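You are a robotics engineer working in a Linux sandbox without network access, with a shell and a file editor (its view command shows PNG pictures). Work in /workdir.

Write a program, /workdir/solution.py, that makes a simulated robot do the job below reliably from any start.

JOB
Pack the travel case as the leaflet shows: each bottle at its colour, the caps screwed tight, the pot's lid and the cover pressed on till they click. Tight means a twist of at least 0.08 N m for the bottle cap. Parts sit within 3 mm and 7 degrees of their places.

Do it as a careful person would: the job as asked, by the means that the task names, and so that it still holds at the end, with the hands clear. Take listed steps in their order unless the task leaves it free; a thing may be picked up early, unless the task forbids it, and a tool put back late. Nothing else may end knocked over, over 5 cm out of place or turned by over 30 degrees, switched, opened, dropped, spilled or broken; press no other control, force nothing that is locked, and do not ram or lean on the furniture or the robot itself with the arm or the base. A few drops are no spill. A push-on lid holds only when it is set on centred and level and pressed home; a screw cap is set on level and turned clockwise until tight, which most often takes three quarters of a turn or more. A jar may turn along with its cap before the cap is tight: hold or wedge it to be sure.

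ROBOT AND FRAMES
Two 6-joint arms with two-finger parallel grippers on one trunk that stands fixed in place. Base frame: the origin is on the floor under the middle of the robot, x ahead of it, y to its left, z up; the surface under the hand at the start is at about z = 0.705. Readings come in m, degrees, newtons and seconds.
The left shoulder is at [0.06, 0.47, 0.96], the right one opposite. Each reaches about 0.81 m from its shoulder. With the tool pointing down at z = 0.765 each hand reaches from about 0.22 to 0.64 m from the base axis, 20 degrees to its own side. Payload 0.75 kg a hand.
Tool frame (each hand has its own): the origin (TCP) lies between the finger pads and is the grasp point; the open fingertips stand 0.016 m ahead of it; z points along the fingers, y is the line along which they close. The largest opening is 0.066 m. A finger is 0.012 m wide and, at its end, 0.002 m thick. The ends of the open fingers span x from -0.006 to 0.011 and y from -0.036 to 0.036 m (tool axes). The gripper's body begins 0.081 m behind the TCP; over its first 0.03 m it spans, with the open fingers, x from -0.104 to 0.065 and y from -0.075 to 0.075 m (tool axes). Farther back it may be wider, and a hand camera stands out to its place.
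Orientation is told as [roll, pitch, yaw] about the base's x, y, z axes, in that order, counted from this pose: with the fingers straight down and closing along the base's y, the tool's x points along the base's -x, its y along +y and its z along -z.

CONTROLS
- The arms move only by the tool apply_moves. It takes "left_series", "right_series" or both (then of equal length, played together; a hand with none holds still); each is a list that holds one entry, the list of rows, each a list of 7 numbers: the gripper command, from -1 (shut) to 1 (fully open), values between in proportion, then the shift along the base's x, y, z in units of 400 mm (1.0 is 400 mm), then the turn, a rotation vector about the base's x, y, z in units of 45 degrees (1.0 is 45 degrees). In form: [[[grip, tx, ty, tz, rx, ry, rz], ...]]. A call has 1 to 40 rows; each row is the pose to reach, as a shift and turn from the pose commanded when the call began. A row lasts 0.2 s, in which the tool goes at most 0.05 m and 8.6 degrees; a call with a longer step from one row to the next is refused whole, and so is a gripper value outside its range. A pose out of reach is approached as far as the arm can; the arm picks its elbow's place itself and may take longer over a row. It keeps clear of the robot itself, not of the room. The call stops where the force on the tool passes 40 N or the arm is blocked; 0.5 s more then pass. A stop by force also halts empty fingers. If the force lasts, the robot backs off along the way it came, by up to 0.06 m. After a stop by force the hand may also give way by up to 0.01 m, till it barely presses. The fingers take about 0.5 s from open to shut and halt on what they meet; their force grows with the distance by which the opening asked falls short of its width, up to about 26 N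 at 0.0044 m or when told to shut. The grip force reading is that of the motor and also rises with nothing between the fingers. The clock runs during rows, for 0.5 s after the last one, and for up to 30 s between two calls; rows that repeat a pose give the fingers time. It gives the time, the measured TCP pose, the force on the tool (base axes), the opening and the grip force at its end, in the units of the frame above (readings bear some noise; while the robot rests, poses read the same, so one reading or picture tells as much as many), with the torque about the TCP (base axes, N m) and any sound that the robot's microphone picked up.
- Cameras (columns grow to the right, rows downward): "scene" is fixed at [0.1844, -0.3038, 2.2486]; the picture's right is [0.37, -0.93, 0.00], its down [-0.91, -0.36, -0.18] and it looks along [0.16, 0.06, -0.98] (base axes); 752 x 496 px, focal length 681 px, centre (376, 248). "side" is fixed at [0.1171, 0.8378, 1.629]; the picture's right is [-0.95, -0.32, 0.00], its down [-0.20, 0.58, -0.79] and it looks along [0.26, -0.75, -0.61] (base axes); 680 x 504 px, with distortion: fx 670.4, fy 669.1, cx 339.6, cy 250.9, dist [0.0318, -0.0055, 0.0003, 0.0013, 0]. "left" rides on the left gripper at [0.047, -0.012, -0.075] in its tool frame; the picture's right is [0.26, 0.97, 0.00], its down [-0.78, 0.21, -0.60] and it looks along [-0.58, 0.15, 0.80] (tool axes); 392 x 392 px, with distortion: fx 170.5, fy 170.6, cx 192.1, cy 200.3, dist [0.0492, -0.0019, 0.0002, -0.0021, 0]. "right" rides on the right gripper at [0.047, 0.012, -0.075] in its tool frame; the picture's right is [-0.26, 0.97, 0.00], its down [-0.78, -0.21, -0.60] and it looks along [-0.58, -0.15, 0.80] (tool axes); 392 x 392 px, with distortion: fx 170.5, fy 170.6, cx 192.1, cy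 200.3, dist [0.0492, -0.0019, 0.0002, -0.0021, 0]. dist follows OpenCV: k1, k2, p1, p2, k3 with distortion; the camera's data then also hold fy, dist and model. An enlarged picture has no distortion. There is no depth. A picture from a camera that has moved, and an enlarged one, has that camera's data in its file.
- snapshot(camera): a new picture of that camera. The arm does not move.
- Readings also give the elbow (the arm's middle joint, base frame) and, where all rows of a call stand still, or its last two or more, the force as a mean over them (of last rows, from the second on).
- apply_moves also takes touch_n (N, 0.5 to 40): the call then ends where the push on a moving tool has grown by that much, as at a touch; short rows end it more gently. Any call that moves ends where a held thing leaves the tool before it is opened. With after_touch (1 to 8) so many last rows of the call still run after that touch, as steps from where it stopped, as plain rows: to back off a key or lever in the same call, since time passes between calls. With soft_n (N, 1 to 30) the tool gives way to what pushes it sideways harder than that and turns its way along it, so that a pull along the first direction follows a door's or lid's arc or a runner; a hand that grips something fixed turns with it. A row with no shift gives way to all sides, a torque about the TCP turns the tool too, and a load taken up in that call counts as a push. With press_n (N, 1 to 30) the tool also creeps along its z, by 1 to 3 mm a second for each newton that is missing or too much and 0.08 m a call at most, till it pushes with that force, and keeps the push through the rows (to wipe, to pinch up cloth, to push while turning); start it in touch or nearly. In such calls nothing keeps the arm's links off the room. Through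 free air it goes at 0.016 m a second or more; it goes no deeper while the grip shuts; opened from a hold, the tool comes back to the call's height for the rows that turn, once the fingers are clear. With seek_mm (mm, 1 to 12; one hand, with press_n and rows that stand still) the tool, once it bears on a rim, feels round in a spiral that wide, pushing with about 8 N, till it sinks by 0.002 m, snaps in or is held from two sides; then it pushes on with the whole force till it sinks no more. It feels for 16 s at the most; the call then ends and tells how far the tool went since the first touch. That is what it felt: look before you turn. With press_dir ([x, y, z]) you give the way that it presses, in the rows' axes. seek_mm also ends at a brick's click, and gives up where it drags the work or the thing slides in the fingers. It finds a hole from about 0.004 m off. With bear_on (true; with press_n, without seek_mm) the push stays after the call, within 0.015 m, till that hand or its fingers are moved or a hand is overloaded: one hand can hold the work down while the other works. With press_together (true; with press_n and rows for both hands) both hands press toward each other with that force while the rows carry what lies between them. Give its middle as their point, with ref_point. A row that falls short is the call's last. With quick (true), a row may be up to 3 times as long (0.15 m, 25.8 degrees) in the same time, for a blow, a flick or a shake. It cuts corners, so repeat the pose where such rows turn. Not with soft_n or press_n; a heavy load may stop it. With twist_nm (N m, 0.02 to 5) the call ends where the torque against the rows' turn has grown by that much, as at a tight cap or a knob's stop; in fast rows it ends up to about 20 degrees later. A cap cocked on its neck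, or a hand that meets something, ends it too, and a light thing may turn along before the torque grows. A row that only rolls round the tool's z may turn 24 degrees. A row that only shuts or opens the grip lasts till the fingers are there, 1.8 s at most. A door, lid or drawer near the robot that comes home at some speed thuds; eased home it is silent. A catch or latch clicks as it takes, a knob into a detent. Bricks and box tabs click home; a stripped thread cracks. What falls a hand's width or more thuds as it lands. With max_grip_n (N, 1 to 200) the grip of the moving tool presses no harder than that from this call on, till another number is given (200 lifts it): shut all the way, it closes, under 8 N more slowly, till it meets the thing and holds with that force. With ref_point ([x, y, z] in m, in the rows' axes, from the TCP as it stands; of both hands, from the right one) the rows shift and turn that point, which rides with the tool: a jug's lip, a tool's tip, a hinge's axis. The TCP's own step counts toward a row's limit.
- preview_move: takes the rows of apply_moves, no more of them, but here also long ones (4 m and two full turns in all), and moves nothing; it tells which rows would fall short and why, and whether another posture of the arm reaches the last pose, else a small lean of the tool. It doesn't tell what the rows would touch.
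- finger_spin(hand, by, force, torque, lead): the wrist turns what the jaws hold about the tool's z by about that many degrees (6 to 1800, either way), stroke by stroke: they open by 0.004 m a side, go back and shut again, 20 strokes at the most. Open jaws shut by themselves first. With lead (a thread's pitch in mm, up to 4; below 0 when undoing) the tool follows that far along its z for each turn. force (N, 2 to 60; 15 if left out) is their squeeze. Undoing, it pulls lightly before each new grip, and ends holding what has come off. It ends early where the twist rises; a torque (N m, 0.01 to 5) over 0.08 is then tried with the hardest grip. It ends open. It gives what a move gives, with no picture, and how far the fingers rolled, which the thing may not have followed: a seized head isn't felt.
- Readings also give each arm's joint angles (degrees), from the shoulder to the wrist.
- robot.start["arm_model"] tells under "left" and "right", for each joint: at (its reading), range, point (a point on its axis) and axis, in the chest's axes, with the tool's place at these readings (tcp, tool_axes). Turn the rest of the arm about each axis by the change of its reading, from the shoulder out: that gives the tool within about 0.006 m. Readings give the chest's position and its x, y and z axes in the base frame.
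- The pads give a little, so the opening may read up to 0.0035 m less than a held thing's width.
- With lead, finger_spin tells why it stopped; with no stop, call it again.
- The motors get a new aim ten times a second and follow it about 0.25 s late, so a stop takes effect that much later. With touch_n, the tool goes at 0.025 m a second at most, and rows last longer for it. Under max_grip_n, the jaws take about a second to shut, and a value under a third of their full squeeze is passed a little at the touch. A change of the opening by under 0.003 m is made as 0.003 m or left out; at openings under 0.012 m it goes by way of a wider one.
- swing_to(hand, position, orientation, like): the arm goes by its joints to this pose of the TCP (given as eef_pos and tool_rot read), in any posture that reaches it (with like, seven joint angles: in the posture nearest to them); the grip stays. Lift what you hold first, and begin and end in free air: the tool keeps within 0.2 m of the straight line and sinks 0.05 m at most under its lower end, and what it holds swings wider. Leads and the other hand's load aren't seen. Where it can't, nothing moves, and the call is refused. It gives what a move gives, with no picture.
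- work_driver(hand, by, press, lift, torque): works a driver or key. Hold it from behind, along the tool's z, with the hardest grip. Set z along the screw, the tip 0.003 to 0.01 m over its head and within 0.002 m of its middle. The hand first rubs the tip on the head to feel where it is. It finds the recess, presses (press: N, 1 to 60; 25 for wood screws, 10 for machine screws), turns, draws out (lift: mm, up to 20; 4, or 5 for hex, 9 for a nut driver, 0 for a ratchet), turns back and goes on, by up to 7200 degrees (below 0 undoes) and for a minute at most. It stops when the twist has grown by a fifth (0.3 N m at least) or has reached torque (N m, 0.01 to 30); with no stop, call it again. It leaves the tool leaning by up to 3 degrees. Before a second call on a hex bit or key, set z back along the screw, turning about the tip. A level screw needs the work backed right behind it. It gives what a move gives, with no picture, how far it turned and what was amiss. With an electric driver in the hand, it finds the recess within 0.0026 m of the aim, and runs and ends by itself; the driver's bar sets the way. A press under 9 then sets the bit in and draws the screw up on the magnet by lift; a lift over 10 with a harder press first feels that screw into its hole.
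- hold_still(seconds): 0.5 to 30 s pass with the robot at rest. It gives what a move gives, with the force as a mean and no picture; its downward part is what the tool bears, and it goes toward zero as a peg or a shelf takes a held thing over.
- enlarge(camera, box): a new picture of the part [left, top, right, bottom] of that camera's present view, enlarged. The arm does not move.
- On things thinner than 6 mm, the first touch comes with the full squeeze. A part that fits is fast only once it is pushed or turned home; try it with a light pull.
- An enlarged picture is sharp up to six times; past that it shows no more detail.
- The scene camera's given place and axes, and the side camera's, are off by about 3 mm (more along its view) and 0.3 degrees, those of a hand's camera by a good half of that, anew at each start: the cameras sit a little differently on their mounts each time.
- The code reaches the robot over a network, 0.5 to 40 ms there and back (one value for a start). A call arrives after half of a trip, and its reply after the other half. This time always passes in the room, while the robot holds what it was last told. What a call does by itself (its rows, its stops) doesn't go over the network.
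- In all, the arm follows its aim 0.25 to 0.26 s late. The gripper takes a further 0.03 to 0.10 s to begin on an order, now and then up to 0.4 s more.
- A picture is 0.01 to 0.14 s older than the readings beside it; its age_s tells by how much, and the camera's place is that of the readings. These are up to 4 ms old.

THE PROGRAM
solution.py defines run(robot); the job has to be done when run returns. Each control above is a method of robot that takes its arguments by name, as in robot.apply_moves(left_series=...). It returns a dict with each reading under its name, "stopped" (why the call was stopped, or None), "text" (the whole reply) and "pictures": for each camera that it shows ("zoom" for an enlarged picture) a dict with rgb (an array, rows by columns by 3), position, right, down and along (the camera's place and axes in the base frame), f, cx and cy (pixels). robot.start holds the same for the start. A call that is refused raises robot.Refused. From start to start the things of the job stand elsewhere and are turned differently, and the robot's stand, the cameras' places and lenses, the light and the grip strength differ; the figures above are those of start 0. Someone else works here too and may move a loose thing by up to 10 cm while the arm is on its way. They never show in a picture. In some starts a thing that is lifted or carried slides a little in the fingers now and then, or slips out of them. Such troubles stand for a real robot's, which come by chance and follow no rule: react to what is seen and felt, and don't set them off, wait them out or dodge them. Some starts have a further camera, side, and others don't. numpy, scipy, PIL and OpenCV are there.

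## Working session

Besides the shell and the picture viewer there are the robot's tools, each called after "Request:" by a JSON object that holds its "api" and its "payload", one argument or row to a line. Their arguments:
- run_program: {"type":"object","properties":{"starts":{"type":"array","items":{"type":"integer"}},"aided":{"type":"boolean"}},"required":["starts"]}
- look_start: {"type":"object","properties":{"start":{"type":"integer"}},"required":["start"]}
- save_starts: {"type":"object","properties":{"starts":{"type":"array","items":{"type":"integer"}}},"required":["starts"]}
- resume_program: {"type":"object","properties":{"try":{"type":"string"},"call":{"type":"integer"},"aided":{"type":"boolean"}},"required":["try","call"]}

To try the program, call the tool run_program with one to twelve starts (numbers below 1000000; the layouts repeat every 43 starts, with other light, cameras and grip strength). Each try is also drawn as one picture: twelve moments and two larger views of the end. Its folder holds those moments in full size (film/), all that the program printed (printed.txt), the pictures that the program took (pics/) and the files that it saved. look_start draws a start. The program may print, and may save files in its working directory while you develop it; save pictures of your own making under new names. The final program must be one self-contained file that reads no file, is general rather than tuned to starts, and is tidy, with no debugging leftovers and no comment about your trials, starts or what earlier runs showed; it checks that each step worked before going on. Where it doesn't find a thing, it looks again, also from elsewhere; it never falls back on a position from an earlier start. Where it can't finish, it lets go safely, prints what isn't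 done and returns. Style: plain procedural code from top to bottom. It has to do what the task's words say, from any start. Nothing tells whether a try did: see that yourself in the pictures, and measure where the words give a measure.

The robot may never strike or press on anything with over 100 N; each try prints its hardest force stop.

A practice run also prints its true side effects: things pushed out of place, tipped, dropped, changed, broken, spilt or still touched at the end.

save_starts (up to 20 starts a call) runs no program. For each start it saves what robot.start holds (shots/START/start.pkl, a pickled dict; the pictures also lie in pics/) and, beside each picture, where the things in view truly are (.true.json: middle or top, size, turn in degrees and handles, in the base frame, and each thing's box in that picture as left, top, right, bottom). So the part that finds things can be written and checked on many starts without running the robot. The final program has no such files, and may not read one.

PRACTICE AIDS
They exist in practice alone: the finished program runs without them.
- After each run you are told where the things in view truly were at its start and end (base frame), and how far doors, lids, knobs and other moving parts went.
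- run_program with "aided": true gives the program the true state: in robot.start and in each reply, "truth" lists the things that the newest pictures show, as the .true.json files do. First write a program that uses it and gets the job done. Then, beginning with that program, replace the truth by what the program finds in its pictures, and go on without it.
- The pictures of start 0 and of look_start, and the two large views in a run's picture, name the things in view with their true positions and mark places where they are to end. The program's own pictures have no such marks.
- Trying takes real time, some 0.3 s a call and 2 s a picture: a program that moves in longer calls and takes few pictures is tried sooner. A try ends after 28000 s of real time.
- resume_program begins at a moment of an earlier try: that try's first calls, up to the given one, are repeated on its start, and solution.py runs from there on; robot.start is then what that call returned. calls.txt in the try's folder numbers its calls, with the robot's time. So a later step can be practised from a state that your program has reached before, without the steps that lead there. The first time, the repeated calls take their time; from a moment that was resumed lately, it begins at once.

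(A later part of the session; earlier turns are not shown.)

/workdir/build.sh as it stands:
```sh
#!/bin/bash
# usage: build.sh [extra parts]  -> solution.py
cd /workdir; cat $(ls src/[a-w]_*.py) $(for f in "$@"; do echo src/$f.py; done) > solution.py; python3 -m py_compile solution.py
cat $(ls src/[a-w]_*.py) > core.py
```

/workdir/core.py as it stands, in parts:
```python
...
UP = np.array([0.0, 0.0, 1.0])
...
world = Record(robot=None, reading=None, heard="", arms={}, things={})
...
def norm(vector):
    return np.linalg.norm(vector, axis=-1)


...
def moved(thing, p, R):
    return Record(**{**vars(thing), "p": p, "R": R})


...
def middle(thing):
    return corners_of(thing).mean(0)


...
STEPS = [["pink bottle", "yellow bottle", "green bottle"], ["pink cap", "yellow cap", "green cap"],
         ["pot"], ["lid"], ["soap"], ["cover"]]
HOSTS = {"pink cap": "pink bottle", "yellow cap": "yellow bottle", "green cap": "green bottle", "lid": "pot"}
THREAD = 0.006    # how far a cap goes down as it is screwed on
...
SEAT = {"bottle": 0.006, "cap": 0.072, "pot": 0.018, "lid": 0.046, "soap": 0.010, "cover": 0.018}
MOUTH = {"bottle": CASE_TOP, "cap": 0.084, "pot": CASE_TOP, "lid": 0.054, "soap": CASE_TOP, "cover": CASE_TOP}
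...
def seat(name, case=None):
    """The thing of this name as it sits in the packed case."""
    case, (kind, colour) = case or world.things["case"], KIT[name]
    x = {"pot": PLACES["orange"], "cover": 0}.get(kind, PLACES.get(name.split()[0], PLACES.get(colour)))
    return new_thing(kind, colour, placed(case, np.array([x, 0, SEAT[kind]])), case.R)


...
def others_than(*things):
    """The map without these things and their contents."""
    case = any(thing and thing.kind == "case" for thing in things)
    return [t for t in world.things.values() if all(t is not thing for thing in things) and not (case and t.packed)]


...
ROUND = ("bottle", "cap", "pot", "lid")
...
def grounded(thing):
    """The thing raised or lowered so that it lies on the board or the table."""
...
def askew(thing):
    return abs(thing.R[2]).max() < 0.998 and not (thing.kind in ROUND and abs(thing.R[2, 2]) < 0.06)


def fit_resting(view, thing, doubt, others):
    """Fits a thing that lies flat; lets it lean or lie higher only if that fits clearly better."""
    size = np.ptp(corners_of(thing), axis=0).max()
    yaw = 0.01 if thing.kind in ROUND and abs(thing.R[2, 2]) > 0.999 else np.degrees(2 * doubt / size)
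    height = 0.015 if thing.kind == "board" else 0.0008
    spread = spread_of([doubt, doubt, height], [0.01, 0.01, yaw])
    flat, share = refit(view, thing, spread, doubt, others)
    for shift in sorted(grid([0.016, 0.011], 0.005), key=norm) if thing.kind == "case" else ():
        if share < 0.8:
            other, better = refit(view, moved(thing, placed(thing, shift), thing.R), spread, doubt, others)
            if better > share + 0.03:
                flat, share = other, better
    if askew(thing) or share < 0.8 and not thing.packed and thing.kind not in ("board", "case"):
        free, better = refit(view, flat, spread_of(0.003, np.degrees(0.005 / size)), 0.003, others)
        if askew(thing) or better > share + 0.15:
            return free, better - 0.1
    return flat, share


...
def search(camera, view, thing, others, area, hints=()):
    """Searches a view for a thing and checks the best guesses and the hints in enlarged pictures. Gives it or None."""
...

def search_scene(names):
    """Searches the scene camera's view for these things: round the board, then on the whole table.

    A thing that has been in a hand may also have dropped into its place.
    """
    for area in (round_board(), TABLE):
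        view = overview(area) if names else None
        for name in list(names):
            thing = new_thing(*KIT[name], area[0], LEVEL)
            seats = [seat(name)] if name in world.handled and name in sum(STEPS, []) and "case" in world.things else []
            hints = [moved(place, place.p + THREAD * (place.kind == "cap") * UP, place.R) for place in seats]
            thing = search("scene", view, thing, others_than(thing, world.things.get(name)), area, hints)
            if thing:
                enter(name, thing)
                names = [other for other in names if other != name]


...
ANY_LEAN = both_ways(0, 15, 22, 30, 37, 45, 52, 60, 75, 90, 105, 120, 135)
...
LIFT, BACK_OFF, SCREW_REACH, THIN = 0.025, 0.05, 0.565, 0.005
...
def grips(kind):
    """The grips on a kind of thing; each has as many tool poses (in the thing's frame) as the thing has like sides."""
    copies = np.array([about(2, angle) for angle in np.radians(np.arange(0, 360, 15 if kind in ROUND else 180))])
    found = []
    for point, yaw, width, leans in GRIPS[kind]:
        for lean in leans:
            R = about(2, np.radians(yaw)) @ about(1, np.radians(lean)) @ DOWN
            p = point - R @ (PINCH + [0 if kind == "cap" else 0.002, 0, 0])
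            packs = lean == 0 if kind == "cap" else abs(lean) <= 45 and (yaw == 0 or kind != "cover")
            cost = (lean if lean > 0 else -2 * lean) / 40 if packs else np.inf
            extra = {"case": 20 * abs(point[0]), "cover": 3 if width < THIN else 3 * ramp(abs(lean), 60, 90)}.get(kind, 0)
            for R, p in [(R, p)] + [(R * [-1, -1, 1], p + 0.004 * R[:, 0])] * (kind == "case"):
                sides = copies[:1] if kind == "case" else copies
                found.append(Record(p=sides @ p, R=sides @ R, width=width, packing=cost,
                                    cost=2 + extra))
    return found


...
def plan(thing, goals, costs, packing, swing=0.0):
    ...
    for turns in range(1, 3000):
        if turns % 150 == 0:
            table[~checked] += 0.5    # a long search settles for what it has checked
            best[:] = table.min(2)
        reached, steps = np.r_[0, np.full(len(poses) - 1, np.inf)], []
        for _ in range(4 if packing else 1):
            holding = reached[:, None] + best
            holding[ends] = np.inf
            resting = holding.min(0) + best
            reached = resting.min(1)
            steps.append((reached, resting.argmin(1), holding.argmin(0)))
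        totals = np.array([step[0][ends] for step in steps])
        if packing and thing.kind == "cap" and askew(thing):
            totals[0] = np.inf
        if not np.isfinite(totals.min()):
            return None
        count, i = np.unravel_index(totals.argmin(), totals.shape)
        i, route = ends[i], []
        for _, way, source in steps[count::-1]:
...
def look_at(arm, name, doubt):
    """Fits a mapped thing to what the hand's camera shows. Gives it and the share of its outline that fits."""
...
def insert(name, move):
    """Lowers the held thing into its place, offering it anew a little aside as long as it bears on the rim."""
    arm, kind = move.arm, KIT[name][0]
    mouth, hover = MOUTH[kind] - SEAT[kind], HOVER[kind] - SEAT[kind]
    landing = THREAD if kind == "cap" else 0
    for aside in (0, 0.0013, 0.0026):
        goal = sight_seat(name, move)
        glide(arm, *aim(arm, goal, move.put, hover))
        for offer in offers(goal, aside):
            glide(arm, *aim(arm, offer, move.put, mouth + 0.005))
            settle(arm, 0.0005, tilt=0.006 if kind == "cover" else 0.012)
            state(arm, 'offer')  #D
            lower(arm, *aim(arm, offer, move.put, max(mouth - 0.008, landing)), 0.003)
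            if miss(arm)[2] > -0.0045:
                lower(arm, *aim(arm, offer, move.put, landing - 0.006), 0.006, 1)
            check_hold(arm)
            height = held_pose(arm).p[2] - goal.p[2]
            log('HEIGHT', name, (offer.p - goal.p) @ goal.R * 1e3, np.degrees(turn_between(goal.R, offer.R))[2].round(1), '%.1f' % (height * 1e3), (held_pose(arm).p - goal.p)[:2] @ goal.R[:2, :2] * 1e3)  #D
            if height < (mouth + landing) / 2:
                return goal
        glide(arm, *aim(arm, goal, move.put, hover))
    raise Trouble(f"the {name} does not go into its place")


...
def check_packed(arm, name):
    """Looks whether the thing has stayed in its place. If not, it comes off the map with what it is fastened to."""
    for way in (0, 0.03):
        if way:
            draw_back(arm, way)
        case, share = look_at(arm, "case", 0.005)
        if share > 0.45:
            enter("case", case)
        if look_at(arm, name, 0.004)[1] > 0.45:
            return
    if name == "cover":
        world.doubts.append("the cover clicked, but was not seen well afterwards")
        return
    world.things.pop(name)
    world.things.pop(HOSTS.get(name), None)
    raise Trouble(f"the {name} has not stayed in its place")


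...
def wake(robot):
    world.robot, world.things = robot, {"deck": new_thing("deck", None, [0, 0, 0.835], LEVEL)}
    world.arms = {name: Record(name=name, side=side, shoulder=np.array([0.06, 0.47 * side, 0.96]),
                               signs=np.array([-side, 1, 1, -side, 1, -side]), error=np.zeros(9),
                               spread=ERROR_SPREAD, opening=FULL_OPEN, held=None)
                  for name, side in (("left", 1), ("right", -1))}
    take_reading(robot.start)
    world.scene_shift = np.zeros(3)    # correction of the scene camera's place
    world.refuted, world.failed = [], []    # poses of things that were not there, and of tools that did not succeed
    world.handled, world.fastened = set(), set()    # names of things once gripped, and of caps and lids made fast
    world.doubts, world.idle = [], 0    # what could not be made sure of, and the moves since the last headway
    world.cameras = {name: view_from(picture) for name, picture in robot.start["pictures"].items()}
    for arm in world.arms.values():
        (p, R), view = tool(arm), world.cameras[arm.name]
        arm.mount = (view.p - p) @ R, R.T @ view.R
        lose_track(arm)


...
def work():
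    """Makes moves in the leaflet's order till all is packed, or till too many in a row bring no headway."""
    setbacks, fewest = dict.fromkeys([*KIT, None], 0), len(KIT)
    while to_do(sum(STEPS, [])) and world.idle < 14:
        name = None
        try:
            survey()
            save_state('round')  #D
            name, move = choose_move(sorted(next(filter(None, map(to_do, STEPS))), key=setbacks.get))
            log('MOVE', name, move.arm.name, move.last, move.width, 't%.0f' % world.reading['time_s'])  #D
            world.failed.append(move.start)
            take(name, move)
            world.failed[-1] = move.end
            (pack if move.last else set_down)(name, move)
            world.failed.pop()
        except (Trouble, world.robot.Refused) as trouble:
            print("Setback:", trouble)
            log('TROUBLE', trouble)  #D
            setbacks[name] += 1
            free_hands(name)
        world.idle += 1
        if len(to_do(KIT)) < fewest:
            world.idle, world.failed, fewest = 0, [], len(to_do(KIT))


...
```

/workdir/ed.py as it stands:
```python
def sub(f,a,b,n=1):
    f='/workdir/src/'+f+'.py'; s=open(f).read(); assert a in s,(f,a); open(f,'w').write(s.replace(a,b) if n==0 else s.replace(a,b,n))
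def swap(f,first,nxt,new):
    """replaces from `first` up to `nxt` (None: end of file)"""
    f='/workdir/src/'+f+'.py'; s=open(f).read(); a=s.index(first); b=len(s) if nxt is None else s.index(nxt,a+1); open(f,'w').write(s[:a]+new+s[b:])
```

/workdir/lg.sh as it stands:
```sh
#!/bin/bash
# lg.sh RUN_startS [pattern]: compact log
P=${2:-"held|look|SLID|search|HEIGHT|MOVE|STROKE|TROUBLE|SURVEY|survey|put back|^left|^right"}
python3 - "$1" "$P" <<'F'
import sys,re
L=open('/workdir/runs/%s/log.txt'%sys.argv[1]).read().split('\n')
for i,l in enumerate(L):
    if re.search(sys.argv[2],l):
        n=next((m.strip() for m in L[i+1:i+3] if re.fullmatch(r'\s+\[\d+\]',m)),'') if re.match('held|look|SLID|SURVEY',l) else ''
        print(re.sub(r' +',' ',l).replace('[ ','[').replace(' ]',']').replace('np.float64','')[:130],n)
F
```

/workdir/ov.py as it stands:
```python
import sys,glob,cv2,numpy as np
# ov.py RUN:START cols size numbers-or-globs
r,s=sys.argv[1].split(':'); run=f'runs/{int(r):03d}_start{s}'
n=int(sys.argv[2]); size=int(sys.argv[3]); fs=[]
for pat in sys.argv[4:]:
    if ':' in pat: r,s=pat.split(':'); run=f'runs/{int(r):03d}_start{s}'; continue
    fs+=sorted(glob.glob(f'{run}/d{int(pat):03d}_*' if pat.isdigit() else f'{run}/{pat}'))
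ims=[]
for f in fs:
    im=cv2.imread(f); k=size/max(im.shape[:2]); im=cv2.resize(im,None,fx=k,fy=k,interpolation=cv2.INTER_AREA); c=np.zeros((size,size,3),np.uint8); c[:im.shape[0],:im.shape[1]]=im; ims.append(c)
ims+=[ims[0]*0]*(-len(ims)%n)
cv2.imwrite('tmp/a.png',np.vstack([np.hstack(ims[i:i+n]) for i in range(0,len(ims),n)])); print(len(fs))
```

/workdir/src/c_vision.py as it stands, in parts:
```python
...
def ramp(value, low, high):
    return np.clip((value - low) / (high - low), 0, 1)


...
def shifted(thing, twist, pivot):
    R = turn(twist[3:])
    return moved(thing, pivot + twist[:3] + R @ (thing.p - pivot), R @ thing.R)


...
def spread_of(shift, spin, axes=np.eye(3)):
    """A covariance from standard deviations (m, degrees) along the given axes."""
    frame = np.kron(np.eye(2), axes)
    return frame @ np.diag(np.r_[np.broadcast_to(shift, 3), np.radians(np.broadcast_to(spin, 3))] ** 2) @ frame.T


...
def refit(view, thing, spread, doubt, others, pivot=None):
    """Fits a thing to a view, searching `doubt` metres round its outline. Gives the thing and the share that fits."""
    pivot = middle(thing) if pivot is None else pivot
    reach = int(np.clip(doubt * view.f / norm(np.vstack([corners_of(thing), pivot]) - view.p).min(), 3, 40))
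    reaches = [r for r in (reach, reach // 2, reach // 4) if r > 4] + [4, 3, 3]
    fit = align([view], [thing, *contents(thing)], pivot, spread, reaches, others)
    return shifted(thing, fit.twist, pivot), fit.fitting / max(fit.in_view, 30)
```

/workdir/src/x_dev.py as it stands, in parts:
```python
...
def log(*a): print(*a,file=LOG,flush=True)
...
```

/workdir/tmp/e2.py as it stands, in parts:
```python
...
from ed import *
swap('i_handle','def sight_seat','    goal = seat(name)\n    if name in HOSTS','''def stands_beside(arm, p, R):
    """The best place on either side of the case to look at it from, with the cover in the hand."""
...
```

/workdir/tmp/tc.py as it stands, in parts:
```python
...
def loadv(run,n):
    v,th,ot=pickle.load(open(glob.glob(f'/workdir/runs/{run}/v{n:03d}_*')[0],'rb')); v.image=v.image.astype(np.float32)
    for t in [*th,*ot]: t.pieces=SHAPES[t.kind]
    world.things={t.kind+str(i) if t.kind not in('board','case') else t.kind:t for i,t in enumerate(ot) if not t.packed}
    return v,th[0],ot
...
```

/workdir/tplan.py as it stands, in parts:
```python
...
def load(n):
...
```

View /workdir/tmp/a.png

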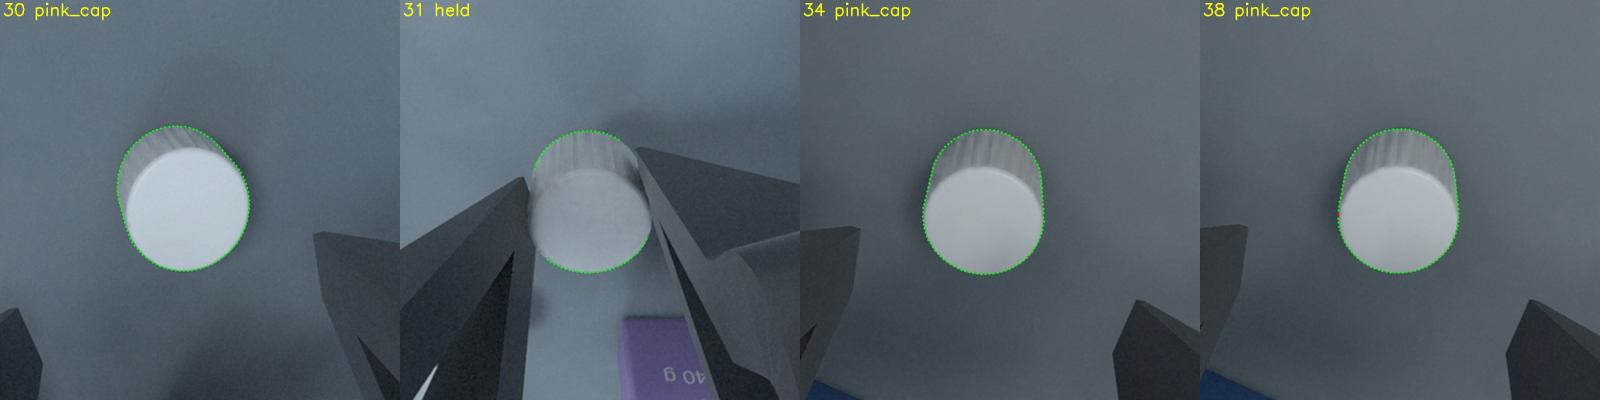

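```bash
cd /workdir && python3 - <<'E'
from ed import *
sub('g_find','''    flat, share = refit(view, thing, spread, doubt, others)
    for shift in''','''    flat, share = refit(view, levelled(thing) if askew(thing) else thing, spread, doubt, others)
    for shift in''')
sub('g_find','''    yaw = 0.01 if thing.kind in ROUND and abs(thing.R[2, 2]) > 0.999 else''','''    yaw = 0.01 if thing.kind in ROUND and abs(thing.R[2, 2]) > 0.7 else''')
sub('g_find','''        free, better = refit(view, flat, spread_of(0.003, np.degrees(0.005 / size)), 0.003, others)
        if askew(thing) or better > share + 0.15:
''','''        free, better = refit(view, thing if askew(thing) else flat, spread_of(0.003, np.degrees(0.005 / size)), 0.004, others)
        if better > share + (0.12 if askew(thing) else 0.15):
''')
sub('g_find','''def fit_resting(''','''def levelled(thing):
    """The thing tipped back onto the side that is nearest to lying flat."""
    axis = thing.R[:, abs(thing.R[2]).argmax()]
    spin = np.cross(axis * np.sign(axis[2]), UP)
    return grounded(shifted(thing, np.r_[0, 0, 0, spin / np.sinc(np.arcsin(norm(spin)) / np.pi)], middle(thing)))


def fit_resting(''')
sub('g_find','''def search_scene(names):
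    """Searches the scene camera's view for these things: round the board, then on the whole table.

    A thing that has been in a hand may also have dropped into its place.
    """
''','''def lodgings(name):
    """How a thing that has been in a hand may have dropped into its place, or be wedged there."""
    if name not in world.handled or name == "case" or "case" not in world.things:
        return []
    place = seat(name)
    ways = [(THREAD * (place.kind == "cap"), 0)]
    if name not in HOSTS and name != "cover":
        ways += [(0.65 * (MOUTH[place.kind] - SEAT[place.kind]), lean) for lean in (-0.2, 0.2)]
    return [shifted(place, np.r_[height * UP, lean * place.R[:, 1]], place.p) for height, lean in ways]


def search_scene(names):
    """Searches the scene camera's view for these things: round the board, then on the whole table."""
''')
sub('g_find','''            seats = [seat(name)] if name in world.handled and name in sum(STEPS, []) and "case" in world.things else []
            hints = [moved(place, place.p + THREAD * (place.kind == "cap") * UP, place.R) for place in seats]
            thing = search("scene", view, thing, others_than(thing, world.things.get(name)), area, hints)
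''','''            thing = search("scene", view, thing, others_than(thing, world.things.get(name)), area, lodgings(name))
''')
sub('h_plan','''            cost = (lean if lean > 0 else -2 * lean) / 40 if packs else np.inf
''','''            cost = (lean if lean > 0 else -2 * lean) / 40 if packs else np.inf
            cost += 6 * (kind == "soap" and lean > 0)    # seen end-on, the soap does not show how it leans
''')
sub('h_plan','''            resting = holding.min(0) + best
''','''            resting = holding.min(0) + best
            resting[0] = np.inf
''')
sub('w_main','''            world.failed.pop()
''','')
sub('w_main','''# poses of things that were not there, and of tools that did not succeed''','''# poses of things that were not there, and of tools that brought no headway''')
sub('i_handle','if height < (mouth + landing) / 2:','if height < min((mouth + landing) / 2, landing + 0.007):')
sub('i_handle','''        if look_at(arm, name, 0.004)[1] > 0.45:
            return
''','''        found, share = look_at(arm, name, 0.004)
        if share > 0.45 and norm(found.p - world.things[name].p) < 0.0045:
            return
''')
E
./build.sh x_dev; cat mock.py | head -70; grep -hA3 -E "^ open" runs/033_start*/log.txt | grep -c look; python3 - <<'E'
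import re,glob,collections,numpy as np
D=collections.defaultdict(list)
for f in glob.glob('/workdir/runs/033_start*/log.txt'):
    L=[l for l in open(f) if re.match(r'look|SURVEY|MOVE| open|TROUBLE',l)]
    for i in range(len(L)-2):
        if L[i].startswith('look case') and L[i+1].startswith('look') and L[i+2].startswith(('SURVEY','TROUBLE')) :
            m=re.match(r'look (?:\w+ )?(bottle|cap|pot|lid|soap|cover) \[(.*?)\].*\] (\S+)',L[i+1])
            if m: D[m[1]].append('%.1f/%s'%(np.linalg.norm(np.array(m[2].split(),float)),m[3][-2:]))
for k,v in D.items(): print(k,' '.join(sorted(v)))
E
```

```text
"""kinematic dry run: ideal arms, no vision"""
from tplan import *
import traceback
def play(arm,commands,pace=0.04,rest=0,**o):
    arm.q=arm.goal.copy(); arm.command=commands[-1]
    if arm.opening>0: arm.width=arm.opening
    elif not arm.held: arm.width=play.w-.0015
    if abs(arm.push).max()>0: world.heard+='snap'
    world.reading[arm.name+'_moment']=[0,0,.2]
    return not o.get("twist_nm")
S.log=lambda *a:(a[0]=='stands' and OUT.append(str([s[1] for s in a[1]])),S.DEBUG and print(*a)); S.play=play; S.regain_track=lambda arm:None; S.look_at=lambda arm,name,doubt:(world.things[name],1); S.check_hold=lambda arm:None
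S.survey=lambda *a:[park(a) for a in world.arms.values()]; S.search_by_hand=lambda:None
_take=S.take
def take(name,m): play.w=m.width; OUT.append(name[:2]+name.split()[-1][0]*(' ' in name)+':'+m.arm.name[0]+('%.0f'%(m.width*1e3) if name=='cover' else '')); _take(name,m)
_w=S.winding_way
def ww(*a):
    t=time.time(); w=_w(*a); OUT.append("RRT%.0fs"%(time.time()-t)); return w
S.winding_way=ww
S.take=take; Fake.Refused=KeyboardInterrupt
def pr(*a):
    e=sys.exc_info()[1]; OUT.append('!'+str(e)+' @'+'/'.join(f.name for f in traceback.extract_tb(e.__traceback__)[1:]))
    if sum(o[0]=='!' for o in OUT)>2: raise StopIteration
S.print=pr
if __name__=='__main__':
  for n in map(int,[a for a in sys.argv[1:] if a!='-v']):
    T=load(n); OUT=[]; t0=time.time()
    try:
        S.STEPS=[[k for k in names if k in T] for names in STEPS]; work()
        if to_do(sum(S.STEPS,[])): OUT.append('FAIL')
    except StopIteration: pass
    print(n,'%.0fs'%(time.time()-t0),' '.join(OUT),flush=True)
214
bottle 0.2/90 0.3/53 0.3/80 0.3/91 0.3/93 0.4/82 0.4/97 0.5/85 0.5/88 0.5/91 0.5/93 0.6/90 0.7/78 0.7/85 0.7/87 0.7/88 0.7/92 0.7/92 0.7/94 0.8/89 0.8/92 0.8/94 0.9/85 0.9/86 0.9/91 0.9/96 1.0/84 1.0/86 1.0/92 1.0/94 1.1/88 1.1/89 1.2/86 1.4/86 1.4/90 1.7/95 2.0/88
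cap 0.1/00 0.1/00 0.2/00 0.2/00 0.3/00 0.3/00 0.3/00 0.3/94 0.3/98 0.3/99 0.4/97 0.5/00 0.6/00 0.6/00 0.7/00 0.8/00 0.8/00 0.9/99 1.0/00 1.1/00 1.1/00 1.1/99 1.2/00 1.2/97 1.2/98 1.3/00 1.3/99 1.3/99 1.4/00 1.5/00 1.8/00 2.2/00
pot 0.2/00 0.5/00 0.5/00 0.5/00 0.7/00 0.8/00 1.0/00 1.2/00 1.3/00 1.3/00
lid 0.5/00 0.8/00 1.0/00 1.0/00 1.1/00 1.2/00 1.2/73 1.2/99 1.3/00 1.9/00
soap 0.1/97 0.4/00 0.4/00 0.4/99 0.5/99 0.6/24 0.6/93 0.7/96 0.9/00 2.1/71
```

```bash
cd /workdir && cat > tmp/tp.py <<'E'
import sys; sys.path.insert(0,'/workdir')
from tmp.tc import *
import re
for f in sorted(glob.glob('/workdir/runs/033_start*/log.txt')):
    run=f.split('/')[-2]; A=open(f).read().split('\n'); L=[(i,l) for i,l in enumerate(A) if re.match(r'look|SURVEY|MOVE| open|TROUBLE',l)]; out=[]
    for i in range(len(L)-2):
        if L[i][1].startswith('look case') and L[i+1][1].startswith('look') and L[i+2][1].startswith(('SURVEY','TROUBLE')) :
            n=int(A[L[i+1][0]+1].strip()[1:-1]); v,t,ot=loadv(run,n); t.packed=False
            world.things['board']=[o for o in ot if o.kind=='board'][0]
            g,s=fit_resting(v,t,.004,ot)
            if s<.85 or norm(g.p-t.p)>.002: out.append('%s%d %.1f/%.2f'%(t.kind,n,norm(g.p-t.p)*1e3,s))
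    print(run,out)
E
python3 tmp/tp.py; export OMP_NUM_THREADS=1; (python3 mock.py $(seq 0 14) > tmp/m1.txt &  python3 mock.py $(seq 15 29) > tmp/m2.txt; wait); cat tmp/m1.txt tmp/m2.txt | sed -E 's/\[[^]]*\]//g' | cut -c1-170
```

```text
033_start44 ['bottle20 0.5/0.83']
033_start45 []
033_start47 ['bottle115 3.7/0.67']
033_start49 ['case117 0.5/0.63', 'soap145 0.0/0.71']
033_start53 []
033_start54 []
033_start58 ['bottle12 0.2/0.78']
033_start60 ['bottle12 0.0/0.80', 'bottle28 0.1/0.84']
033_start64 ['bottle36 0.2/0.82']
033_start66 ['bottle38 0.0/0.84', 'soap145 2.6/0.15']
033_start71 ['bottle8 0.1/0.85']
033_start72 []
0 15s ca:r pib:l yeb:l grb:r pic:r yec:r grc:l grc:r po:r li:r so:r ca:r co:r2 co:r50 co:r14 
1 12s ca:r pib:l yeb:l grb:l pic:l yec:l yec:r grc:l grc:r po:r li:r so:r co:r50 co:r14 
2 8s pib:l pib:r yeb:r grb:r pic:r yec:r grc:l grc:r po:r li:r so:r co:r14 
3 11s ca:r pib:l yeb:l grb:l pic:r yec:l yec:r grc:l grc:r po:r li:r so:r co:r50 co:l14 
4 12s ca:r pib:l yeb:r grb:r pic:r yec:r grc:l grc:r po:r li:r so:r co:r50 RRT1s co:r14 
5 6s pib:l yeb:l grb:l pic:l yec:l grc:l po:l li:r so:r co:r14 
6 11s pib:r yeb:r grb:r pic:r yec:l yec:r grc:r po:r li:r so:r so:r co:r50 co:r14 
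7 14s ca:r pib:l pib:l yeb:l grb:l pic:l yec:l yec:r grc:l grc:r po:r li:r so:l so:r co:r50 co:r14 
8 10s pib:l yeb:r grb:r pic:r yec:r grc:r po:r li:r so:r co:r2 co:r50 RRT1s co:r14 
9 13s pib:l pib:r yeb:r grb:r pic:r yec:r grc:l grc:r po:r li:r so:r co:r2 co:r50 co:r14 
10 21s ca:r pib:l pib:l yeb:l grb:l grb:r pic:l yec:l yec:r yec:r grc:r RRT1s grc:r po:r li:r so:r co:r2 co:l50 co:l14 
11 15s pib:l yeb:l grb:l pic:l yec:l grc:l grc:r po:r li:r so:l so:r co:r2 co:r50 co:r14 
12 17s ca:r pib:l yeb:l grb:l pic:r yec:l yec:r grc:l grc:r po:r li:r so:r RRT1s co:r2 co:l50 co:r14 
13 15s ca:r pib:l yeb:l yeb:r grb:l grb:r pic:l pic:r yec:l yec:r grc:l grc:r po:r li:r so:r co:r50 co:r14 
14 14s ca:r pib:l yeb:l grb:l pic:l yec:r grc:l grc:r po:r li:r so:r co:r2 co:r50 co:r14 
15 9s ca:r pib:l yeb:l grb:l pic:l yec:l grc:l po:r li:r so:r co:r2 co:r50 co:r14 
16 11s ca:r pib:l yeb:l grb:l pic:l yec:l grc:l grc:r po:r li:r so:r co:r2 co:r50 co:r14 
17 14s ca:r pib:l yeb:l grb:l pic:l yec:l grc:l grc:r grc:r po:r li:r so:r co:r50 co:r14 
18 12s ca:r pib:l yeb:l grb:l pic:l yec:l yec:r grc:l grc:r po:r li:r so:r co:r50 co:r14 
19 15s ca:r pib:l yeb:l grb:l pic:l pic:r yec:l yec:r grc:l grc:r po:r li:r so:r co:r2 co:l50 co:r14 
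20 11s pib:l pib:r yeb:l grb:l grb:r pic:r yec:l yec:r grc:l grc:r po:r li:r so:r co:r50 co:r14 
21 12s ca:r pib:l yeb:l grb:l pic:r yec:l yec:r grc:l grc:r po:r li:r so:r so:r co:r14 RRT1s 
22 10s ca:l pib:l yeb:l grb:l pic:l yec:l grc:l po:r po:l li:r so:l co:r50 co:l14 
23 15s ca:r pib:l pib:r yeb:l grb:l pic:l pic:r yec:l yec:r grc:l grc:r po:r li:r so:l co:r14 
24 14s ca:r pib:l yeb:l grb:l pic:l yec:l yec:r grc:l grc:r po:r li:r so:r co:r50 co:r14 
25 10s ca:r pib:l pib:l yeb:l grb:l pic:l yec:l grc:l po:r li:r so:r so:l co:r14 
26 8s pib:l pib:r yeb:r grb:r pic:r yec:r grc:r po:r li:r so:r co:r50 co:r14 
27 17s ca:r pib:l yeb:l grb:l pic:r pic:l yec:l grc:l grc:r po:r li:r so:r co:r50 co:r14 
28 18s pib:l yeb:l grb:l pic:l yec:l grc:l grc:l po:r li:r so:r ca:l co:l2 co:l50 co:l14 
29 13s ca:r pib:l yeb:l grb:l pic:r yec:r grc:l grc:r po:r li:r so:r co:r2 co:l50 co:r14 
```

```bash
cd /workdir && python3 - <<'E'
from ed import *
sub('i_handle','if share > 0.45 and norm(found.p - world.things[name].p) < 0.0045:','if share > (0.8 if name == "soap" else 0.45) and norm(found.p - world.things[name].p) < 0.0045:')
E
./build.sh x_dev; cat > tmp/ms.py <<'E'
import sys; sys.path.insert(0,'/workdir')
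from mock import *
import mock
S.log=lambda *a:(a[0]=='PLAN' and a[1] in KEY and mock.OUT.append('<%s %s>'%(a[2],[(w[0],ANY_LEAN[w[1]%25] if a[1]=='soap' else w[1],*w[2:]) for w in a[3]])))
KEY=sys.argv[1]
for n in map(int,sys.argv[2:]):
    T=load(n); mock.OUT=[]
    try:
        S.STEPS=[[k for k in names if k in T] for names in STEPS[:-1]]; work()
    except StopIteration: pass
    print(n,' '.join(o for o in mock.OUT if o[0] in '<!').replace("'",'').replace(', ',','),flush=True)
E
export OMP_NUM_THREADS=1; (python3 tmp/ms.py soap $(seq 0 14) > tmp/m1.txt &  python3 tmp/ms.py soap $(seq 15 29) > tmp/m2.txt; wait); cat tmp/m1.txt tmp/m2.txt;  python3 tmp/ms.py cap 10 17
```

```text
0 <5.4 [(r,-22,51,-20)]>
1 <4.0 [(r,0,40,-14)]>
2 <5.2 [(r,-15,44,-2)]>
3 <4.0 [(r,0,51,-16)]>
4 <5.9 [(r,-15,52,-17)]>
5 <4.0 [(r,0,41,-3)]>
6 <8.1 [(r,-15,29,-1),(r,0,36,-27)]> <4.0 [(r,0,36,-27)]>
7 <9.4 [(l,-37,33,-14),(r,0,45,-13)]> <4.0 [(r,0,45,-13)]>
8 <4.5 [(r,0,54,-14)]>
9 <4.0 [(r,0,34,-11)]>
10 <4.0 [(r,0,48,-13)]>
11 <9.1 [(l,0,34,9),(r,-15,49,-6)]> <5.1 [(r,-15,49,-6)]>
12 <6.9 [(r,-30,43,-17)]>
13 <4.0 [(r,0,50,-25)]>
14 <4.0 [(r,0,40,-14)]>
15 <4.0 [(r,0,41,-5)]>
16 <4.0 [(r,0,39,-11)]>
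17 <5.4 [(r,-15,49,-5)]>
18 <7.2 [(r,0,40,-14)]>
19 <4.0 [(r,0,44,-19)]>
20 <4.9 [(r,-15,33,-9)]>
21 <9.9 [(r,-22,32,-9),(r,0,44,-19)]> <4.0 [(r,0,44,-19)]>
22 <6.8 [(l,-22,52,5)]>
23 <4.5 [(l,0,43,2)]>
24 <4.0 [(r,0,42,-14)]>
25 <8.3 [(r,-15,34,4),(l,0,40,0)]> <4.2 [(l,0,40,0)]>
26 <4.3 [(r,0,36,-25)]>
27 <4.1 [(r,0,41,-10)]>
28 <4.0 [(r,0,41,-5)]>
29 <4.0 [(r,0,42,-19)]>
10 <5.7 [(l,0,37,-2)]> <16.0 [(l,0,33,7),(r,13,36,-21),(r,0,39,-4)]> <11.7 [(r,13,36,-21),(r,0,39,-4)]> <5.5 [(r,0,39,-4)]> <13.7 [(r,17,36,-21),(r,0,42,-7)]> <5.4 [(r,0,42,-7)]>
17 <5.3 [(l,0,34,-2)]> <8.4 [(l,0,38,-3)]> <15.7 [(l,0,34,6),(r,13,40,-15),(r,0,41,-3)]> <11.3 [(r,13,40,-12),(r,0,41,-3)]> <5.4 [(r,0,41,-3)]>
```

```bash
cd /workdir && python3 - <<'E'
from ed import *
sub('h_plan','''            cost += 6 * (kind == "soap" and lean > 0)    # seen end-on, the soap does not show how it leans
            extra = {"case": 20 * abs(point[0]), "cover": 3 if width < THIN else 3 * ramp(abs(lean), 60, 90)}.get(kind, 0)
''','''            extra = {"case": 20 * abs(point[0]), "cover": 3 if width < THIN else 3 * ramp(abs(lean), 60, 90),
                     "soap": 3 * (0 < lean < 55)}.get(kind, 0)    # seen end-on, the soap does not show how it leans
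''')
E
./build.sh x_dev; grep -h -B6 -A3 HALT runs/033_start58/log.txt | tr -s ' ' | cut -c1-420; grep -c HALT runs/033_start*/log.txt | tr '\n' ' '; python3 tang.py 033_start{44,49,53,54,58,60,64,66,71,72} | cut -c1-200
```

```text
 at t1312 z101.2 [ 0.1 -0.4 -0.6] [ 0.1 -0. -0.1] Fz4 Mz-0.05 w32.3 
 shut t1313 z100.0 [ 0.1 -0. 0.6] [-0. -0. -0.4] Fz7 Mz-0.05 w13.3 
 lifted t1315 z121.3 [ 2.1 -0.1 4.3] [ 0.1 -0.4 -0.3] Fz-6 Mz0.00 w13.3 
held cover [-0.1 -0. -1.7] [0.9 0.7 0.8] 0.97
 [139]
stands [([-4.0, -10.0, -1.0], -3.9), ([8.0, 15.0, 2.0], inf)]
HALT 24 [ 61.9 27.2 81.4 5. 57.5 145.9] [25.9 35.1 67.2 3.5 90.3 27.6] ['stopped in row 6 (right hand): the held thing left the tool; the commanded pose is now the measured one']
TROUBLE the right arm was stopped on its way
 open t1319 z205.7 [-0.5 0.2 0. ] [ 0. 0.1 -0. ] Fz2 Mz0.01 w9.9 
SURVEY ['cover']
runs/033_start44/log.txt:1 runs/033_start45/log.txt:0 runs/033_start47/log.txt:1 runs/033_start49/log.txt:0 runs/033_start53/log.txt:0 runs/033_start54/log.txt:0 runs/033_start58/log.txt:1 runs/033_start60/log.txt:0 runs/033_start64/log.txt:0 runs/033_start66/log.txt:1 runs/033_start71/log.txt:0 runs/033_start72/log.txt:0 033_start44
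  pi | 13N 709 b11 F17/4 M-0.05 lag0.0 T10 | 16N 710 b91 F19/5 M-0.06 lag0.0 T-42
  ye | 13N 705 b101 F18/13 M0.11 lag0.4 | 16N 710 b11 F21/2 M-0.03 lag0.0 T-133
  gr | 13N 708 b67 F18/3 M-0.05 lag0.0 T108 | 16N 710 b16 F20/3 M-0.05 lag0.0 T-124
033_start49
  pi
  pi | 13N 712 b138 F22/21 M0.10 lag0.6 | 16N 714 b69 F23/3 M0.01 lag0.0 T-76
  ye | 13N 710 b105 F20/16 M0.11 lag0.5 | 16N 720 b64 F25/3 M0.01 lag0.0 T-77
  gr | 13N 709 b107 F18/16 M0.14 lag0.5 | 16N 713 b278 F22/17 M0.06 lag0.8 | 19N 720 b288 F23/21 M0.09 lag1.0
033_start53
  pi | 13N 708 b139 F15/14 M0.09 lag0.9 | 16N 713 b289 F21/17 M0.10 lag0.8 | 19N 713 b-9 F20/0 M-0.08 lag0.0 T-136
  ye | 13N 706 b146 F17/13 M0.06 lag1.1 | 16N 708 b31 F19/3 M-0.05 lag0.0 T-104
  gr | 13N 708 b141 F18/12 M0.13 lag0.6 | 16N 710 b37 F18/4 M0.00 lag0.0 T-103
033_start54
  pi | 13N 710 b139 F18/20 M0.08 lag0.7 | 16N 721 b264 F24/21 M0.09 lag0.5 | 19N 721 b4 F24/0 M0.00 lag0.0 T-145
  ye | 13N 710 b85 F17/18 M0.09 lag0.5 | 16N 713 b54 F17/4 M-0.02 lag0.0 T-94
  gr | 13N 708 b153 F19/15 M0.10 lag0.2 | 16N 709 b19 F22/2 M-0.03 lag0.0 T-129
033_start58
  pi | 13N 708 b146 F18/16 M0.12 lag1.0 | 16N 713 b66 F22/-1 M0.00 lag0.0 T-79
  ye | 13N 708 b114 F16/14 M0.07 lag1.0 | 16N 713 b87 F21/1 M0.00 lag0.0 T-57
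  gr | 13N 709 b118 F19/18 M0.08 lag0.7 | 16N 713 b277 F20/14 M0.08 lag0.5 | 19N 721 b281 F20/19 M0.11 lag0.6
033_start60
  pi | 13N 709 b125 F21/15 M0.11 lag0.8 | 16N 710 b17 F21/1 M-0.05 lag0.0 T-132
  ye | 13N 710 b12 F17/-1 M-0.04 lag0.0 T11 | 16N 710 b9 F22/1 M-0.01 lag0.0 T-130
  gr | 13N 712 b9 F20/0 M0.00 lag0.0 T-1 | 16N 712 b15 F19/0 M-0.02 lag0.0 T-135
033_start64
  pi | 13N 709 b16 F16/4 M-0.06 lag0.0 T18 | 16N 710 b135 F16/5 M-0.03 lag0.0 T-13
  ye | 13N 709 b3 F16/4 M-0.01 lag0.0 T12 | 16N 712 b14 F22/5 M-0.05 lag0.0 T-131
  gr | 13N 710 b5 F19/4 M-0.09 lag0.0 T10 | 16N 710 b9 F21/3 M-0.05 lag0.0 T-140
033_start66
  pi | 13N 705 b117 F14/0 M0.02 lag0.0 T106 | 16N 708 b300 F17/2 M0.00 lag0.0 T-129
  ye
  ye | 13N 708 b157 F16/10 M0.11 lag0.7 | 16N 710 b13 F16/1 M-0.01 lag0.0 T-122
  gr | 13N 710 b159 F16/1 M-0.01 lag0.0 T134 | 16N 710 b7 F17/0 M-0.06 lag0.0 T-130
033_start71
  pi | 13N 709 b152 F18/14 M0.09 lag0.8 | 16N 713 b289 F18/20 M0.10 lag0.6 | 19N 714 b16 F23/2 M-0.05 lag0.0 T-130
  ye | 13N 711 b162 F17/15 M0.13 lag0.8 | 16N 711 b24 F21/3 M-0.09 lag0.0 T-127
  gr | 13N 709 b13 F18/2 M-0.04 lag0.0 T0 | 16N 717 b41 F20/2 M-0.09 lag0.0 T-101
033_start72
  pi | 5N 702 b156 F12/9 M0.02 lag0.4 | 13N 709 b288 F20/16 M0.09 lag0.5 | 16N 714 b279 F23/18 M0.13 lag1.0 | 19N 714 b6 F23/3 M-0.03 lag0.0 T-144
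  ye | 13N 709 b105 F18/17 M0.14 lag0.9 | 16N 720 b283 F23/20 M0.14 lag0.7 | 19N 720 b293 F21/21 M0.16 lag0.6
  gr | 13N 713 b109 F19/17 M0.13 lag0.8 | 16N 713 b290 F18/17 M0.15 lag1.0 | 19N 714 b291 F17/22 M0.18 lag0.8
```

```bash
cd /workdir && python3 - <<'E'
import glob,json,re,collections
for run in sorted(glob.glob('runs/0[12][0-9]_start*')+glob.glob('runs/03*_start*')):
    seen=collections.OrderedDict()
    for f in sorted(glob.glob(run+'/t[0-9][0-9][0-9].json')):
        n=f[-8:-5]
        if not glob.glob(run+'/v%s_survey*'%n): continue
        T=json.load(open(f)) or []
        for t in T:
            if t['tilt']>12 and not (t['name'] in('clear case cover','guest soap') and t['tilt'] in(89,90)): seen.setdefault((t['name'],round(t['tilt'],-1),t['centre'][2]),[]).append(n)
    try: L=open(run+'/log.txt').read()
    except: continue
    drops=[]; name=None
    for l in L.split('\n'):
        if l.startswith('MOVE'): name=' '.join(l.split()[1:3]).replace(' left','').replace(' right','')
        if 'left the tool' in l or 'not in the fingers' in l: drops.append(name)
    if seen or drops: print(run[5:],dict(collections.Counter(drops)),[(k,v[0]+'-'+v[-1]) for k,v in seen.items()])
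E
```

```text
024_start19 {} [(('bottle cap', 20, 0.718), '001-075'), (('bottle cap', 30, 0.718), '034-034')]
024_start20 {'yellow cap': 2} [(('green travel bottle', 90, 0.721), '001-023'), (('bottle cap', 20, 0.717), '001-477'), (('bottle cap', 180, 0.72), '135-477')]
024_start27 {} [(('green travel bottle', 90, 0.721), '001-017')]
024_start6 {'green cap': 1, 'pink cap': 1} [(('bottle cap', 180, 0.738), '071-471'), (('bottle cap', 180, 0.72), '083-471')]
026_start44 {} [(('pink travel bottle', 90, 0.721), '001-005'), (('green travel bottle', 90, 0.721), '001-019'), (('pink travel bottle', 90, 0.727), '041-088'), (('bottle cap', 90, 0.727), '041-088')]
026_start46 {'cover': 2} [(('bottle cap', 20, 0.718), '001-041')]Traceback (most recent call last):
  File "<stdin>", line 9, in <module>
KeyError: 'tilt'
```

```bash
cd /workdir && python3 - <<'E'
import glob,json,re,collections
for run in sorted(glob.glob('runs/026_start*')+glob.glob('runs/03*_start*'))[2:]:
    seen=collections.OrderedDict()
    for f in sorted(glob.glob(run+'/t[0-9][0-9][0-9].json')):
        n=f[-8:-5]
        if not glob.glob(run+'/v%s_survey*'%n): continue
        T=json.load(open(f)) or []
        for t in T:
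            if t.get('tilt',0)>12 and not (t['name'] in('clear case cover','guest soap') and t['tilt'] in(89,90)): seen.setdefault((t['name'].replace('travel ',''),round(t['tilt'],-1),t['centre'][2]),[]).append(n)
    try: L=open(run+'/log.txt').read()
    except: continue
    drops=[]; name=None
    for l in L.split('\n'):
        if l.startswith('MOVE'): name=' '.join(l.split()[1:3]).replace(' left','').replace(' right','')
        if 'left the tool' in l or 'not in the fingers' in l: drops.append(name)
    if seen or drops: print(run[5:],dict(collections.Counter(drops)),[(*k,v[0]+'-'+v[-1]) for k,v in seen.items()][:6])
E
./lg.sh 024_start20 "MOVE yellow cap|look yellow cap|TROUBLE" | head -12;  ./lg.sh 024_start6 "MOVE .* cap|look .* cap|TROUBLE" | head -22 | tail -16
```

```text
026_start49 {'cover': 1} [('clear case cover', 30, 0.794, '107-117')]
026_start50 {} [('pink bottle', 90, 0.721, '001-005')]
026_start53 {'cover': 3} [('pink bottle', 90, 0.721, '001-005'), ('green bottle', 90, 0.721, '001-045')]
026_start63 {} [('green bottle', 90, 0.721, '001-023'), ('bottle cap', 20, 0.717, '001-049')]
026_start65 {'green cap': 1} [('bottle cap', 20, 0.718, '001-061')]
026_start71 {'cover': 5} [('pink bottle', 90, 0.721, '001-001'), ('bottle cap', 30, 0.719, '001-044'), ('clear case cover', 90, 0.738, '001-126')]
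033_start44 {'green bottle': 3} [('pink bottle', 90, 0.721, '001-005'), ('green bottle', 90, 0.721, '001-023')]
033_start47 {'case': 10, 'green cap': 1} [('bottle cap', 20, 0.718, '001-077'), ('bottle cap', 90, 0.724, '124-141')]
033_start49 {} [('guest soap', 20, 0.762, '146-150')]
033_start53 {} [('pink bottle', 90, 0.721, '001-005'), ('green bottle', 90, 0.721, '001-021')]
033_start54 {} [('clear case cover', 100, 0.739, '001-111')]
033_start58 {'cover': 1} [('bottle cap', 30, 0.719, '001-058'), ('bottle cap', 30, 0.718, '075-077')]
033_start64 {} [('green bottle', 90, 0.721, '001-025')]
033_start66 {'soap': 1} [('guest soap', 30, 0.762, '153-165')]
033_start71 {} [('pink bottle', 90, 0.721, '001-001'), ('bottle cap', 30, 0.719, '001-044'), ('clear case cover', 90, 0.738, '001-108')]
033_start72 {'pot': 1} []
MOVE yellow cap left False 0.025 t748 
look yellow cap [-3.4 0.4 -0.1] [-0. -0. -0.] 1.00 [71]
MOVE yellow cap right True 0.025 t788 
look yellow cap [-0.7 1.1 -0.7] [0. 0. 0.] 0.98 [75]
TROUBLE the case is not where it was 
MOVE yellow cap right True 0.025 t835 
look yellow cap [-1.2 0.1 -0.5] [0. -0. -0.] 1.00 [81]
TROUBLE the case is not where it was 
MOVE yellow cap right True 0.025 t887 
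look yellow cap [-0.9 0.8 -0.6] [0. 0. -0.] 1.00 [87]
TROUBLE the case is not where it was 
MOVE yellow cap right True 0.025 t930 
look yellow cap [-2.7 -1.2 -0.2] [-0. -0. -0.] 1.00 [29]
look yellow cap [-0.7 0.6 -0.1] [0. 0. 0.] 0.17 [46]
MOVE green cap left False 0.025 t575 
look green cap [-0.7 1. -0.1] [-0. -0. 0.] 1.00 [48]
MOVE green cap right True 0.025 t612 
look green cap [-1.2 -0.4 -0.4] [-0. -0. -0.] 1.00 [52]
TROUBLE the cap is not in the fingers as it should be 
MOVE pink cap right True 0.025 t767 
look pink cap [-0.6 -2. -0.4] [0. 0. -0.4] 0.81 [72]
TROUBLE the cap is not in the fingers as it should be 
MOVE pink cap right False 0.025 t857 
look pink cap [-2.2 3.2 0.3] [4.2 5.3 -4.7] 0.84 [84]
MOVE pink cap right True 0.025 t911 
look pink cap [-1.3 -2. -0.] [0. 0. 0.] 1.00 [88]
TROUBLE the pink cap does not go into its place 
MOVE pink cap right True 0.025 t1228 
```

```bash
cd /workdir && ls runs/024_start20 runs/024_start6 | grep -E "^d.*cap" | tr '\n' ' '; python3 ov.py 24:6 6 320 72 84 88 89 52 24:20 81 "d1[3-9]*cap*" "d2[0-4]*cap*" 33:47 125
```

```text
d052_pink_cap.jpg d069_pink_cap.jpg d071_yellow_cap.jpg d075_yellow_cap.jpg d081_yellow_cap.jpg d087_yellow_cap.jpg d093_yellow_cap.jpg d099_yellow_cap.jpg d105_yellow_cap.jpg d111_yellow_cap.jpg d113_yellow_cap.jpg d136_yellow_cap.jpg d174_yellow_cap.jpg d212_yellow_cap.jpg d250_yellow_cap.jpg d288_yellow_cap.jpg d326_yellow_cap.jpg d364_yellow_cap.jpg d402_yellow_cap.jpg d440_yellow_cap.jpg d478_yellow_cap.jpg d023_pink_cap.jpg d025_yellow_cap.jpg d029_yellow_cap.jpg d046_yellow_cap.jpg d048_green_cap.jpg d052_green_cap.jpg d072_pink_cap.jpg d084_pink_cap.jpg d088_pink_cap.jpg d126_pink_cap.jpg d164_pink_cap.jpg d166_pink_cap.jpg d168_pink_cap.jpg d206_pink_cap.jpg d244_pink_cap.jpg d282_pink_cap.jpg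 d320_pink_cap.jpg d358_pink_cap.jpg d396_pink_cap.jpg d434_pink_cap.jpg d472_pink_cap.jpg 10
```

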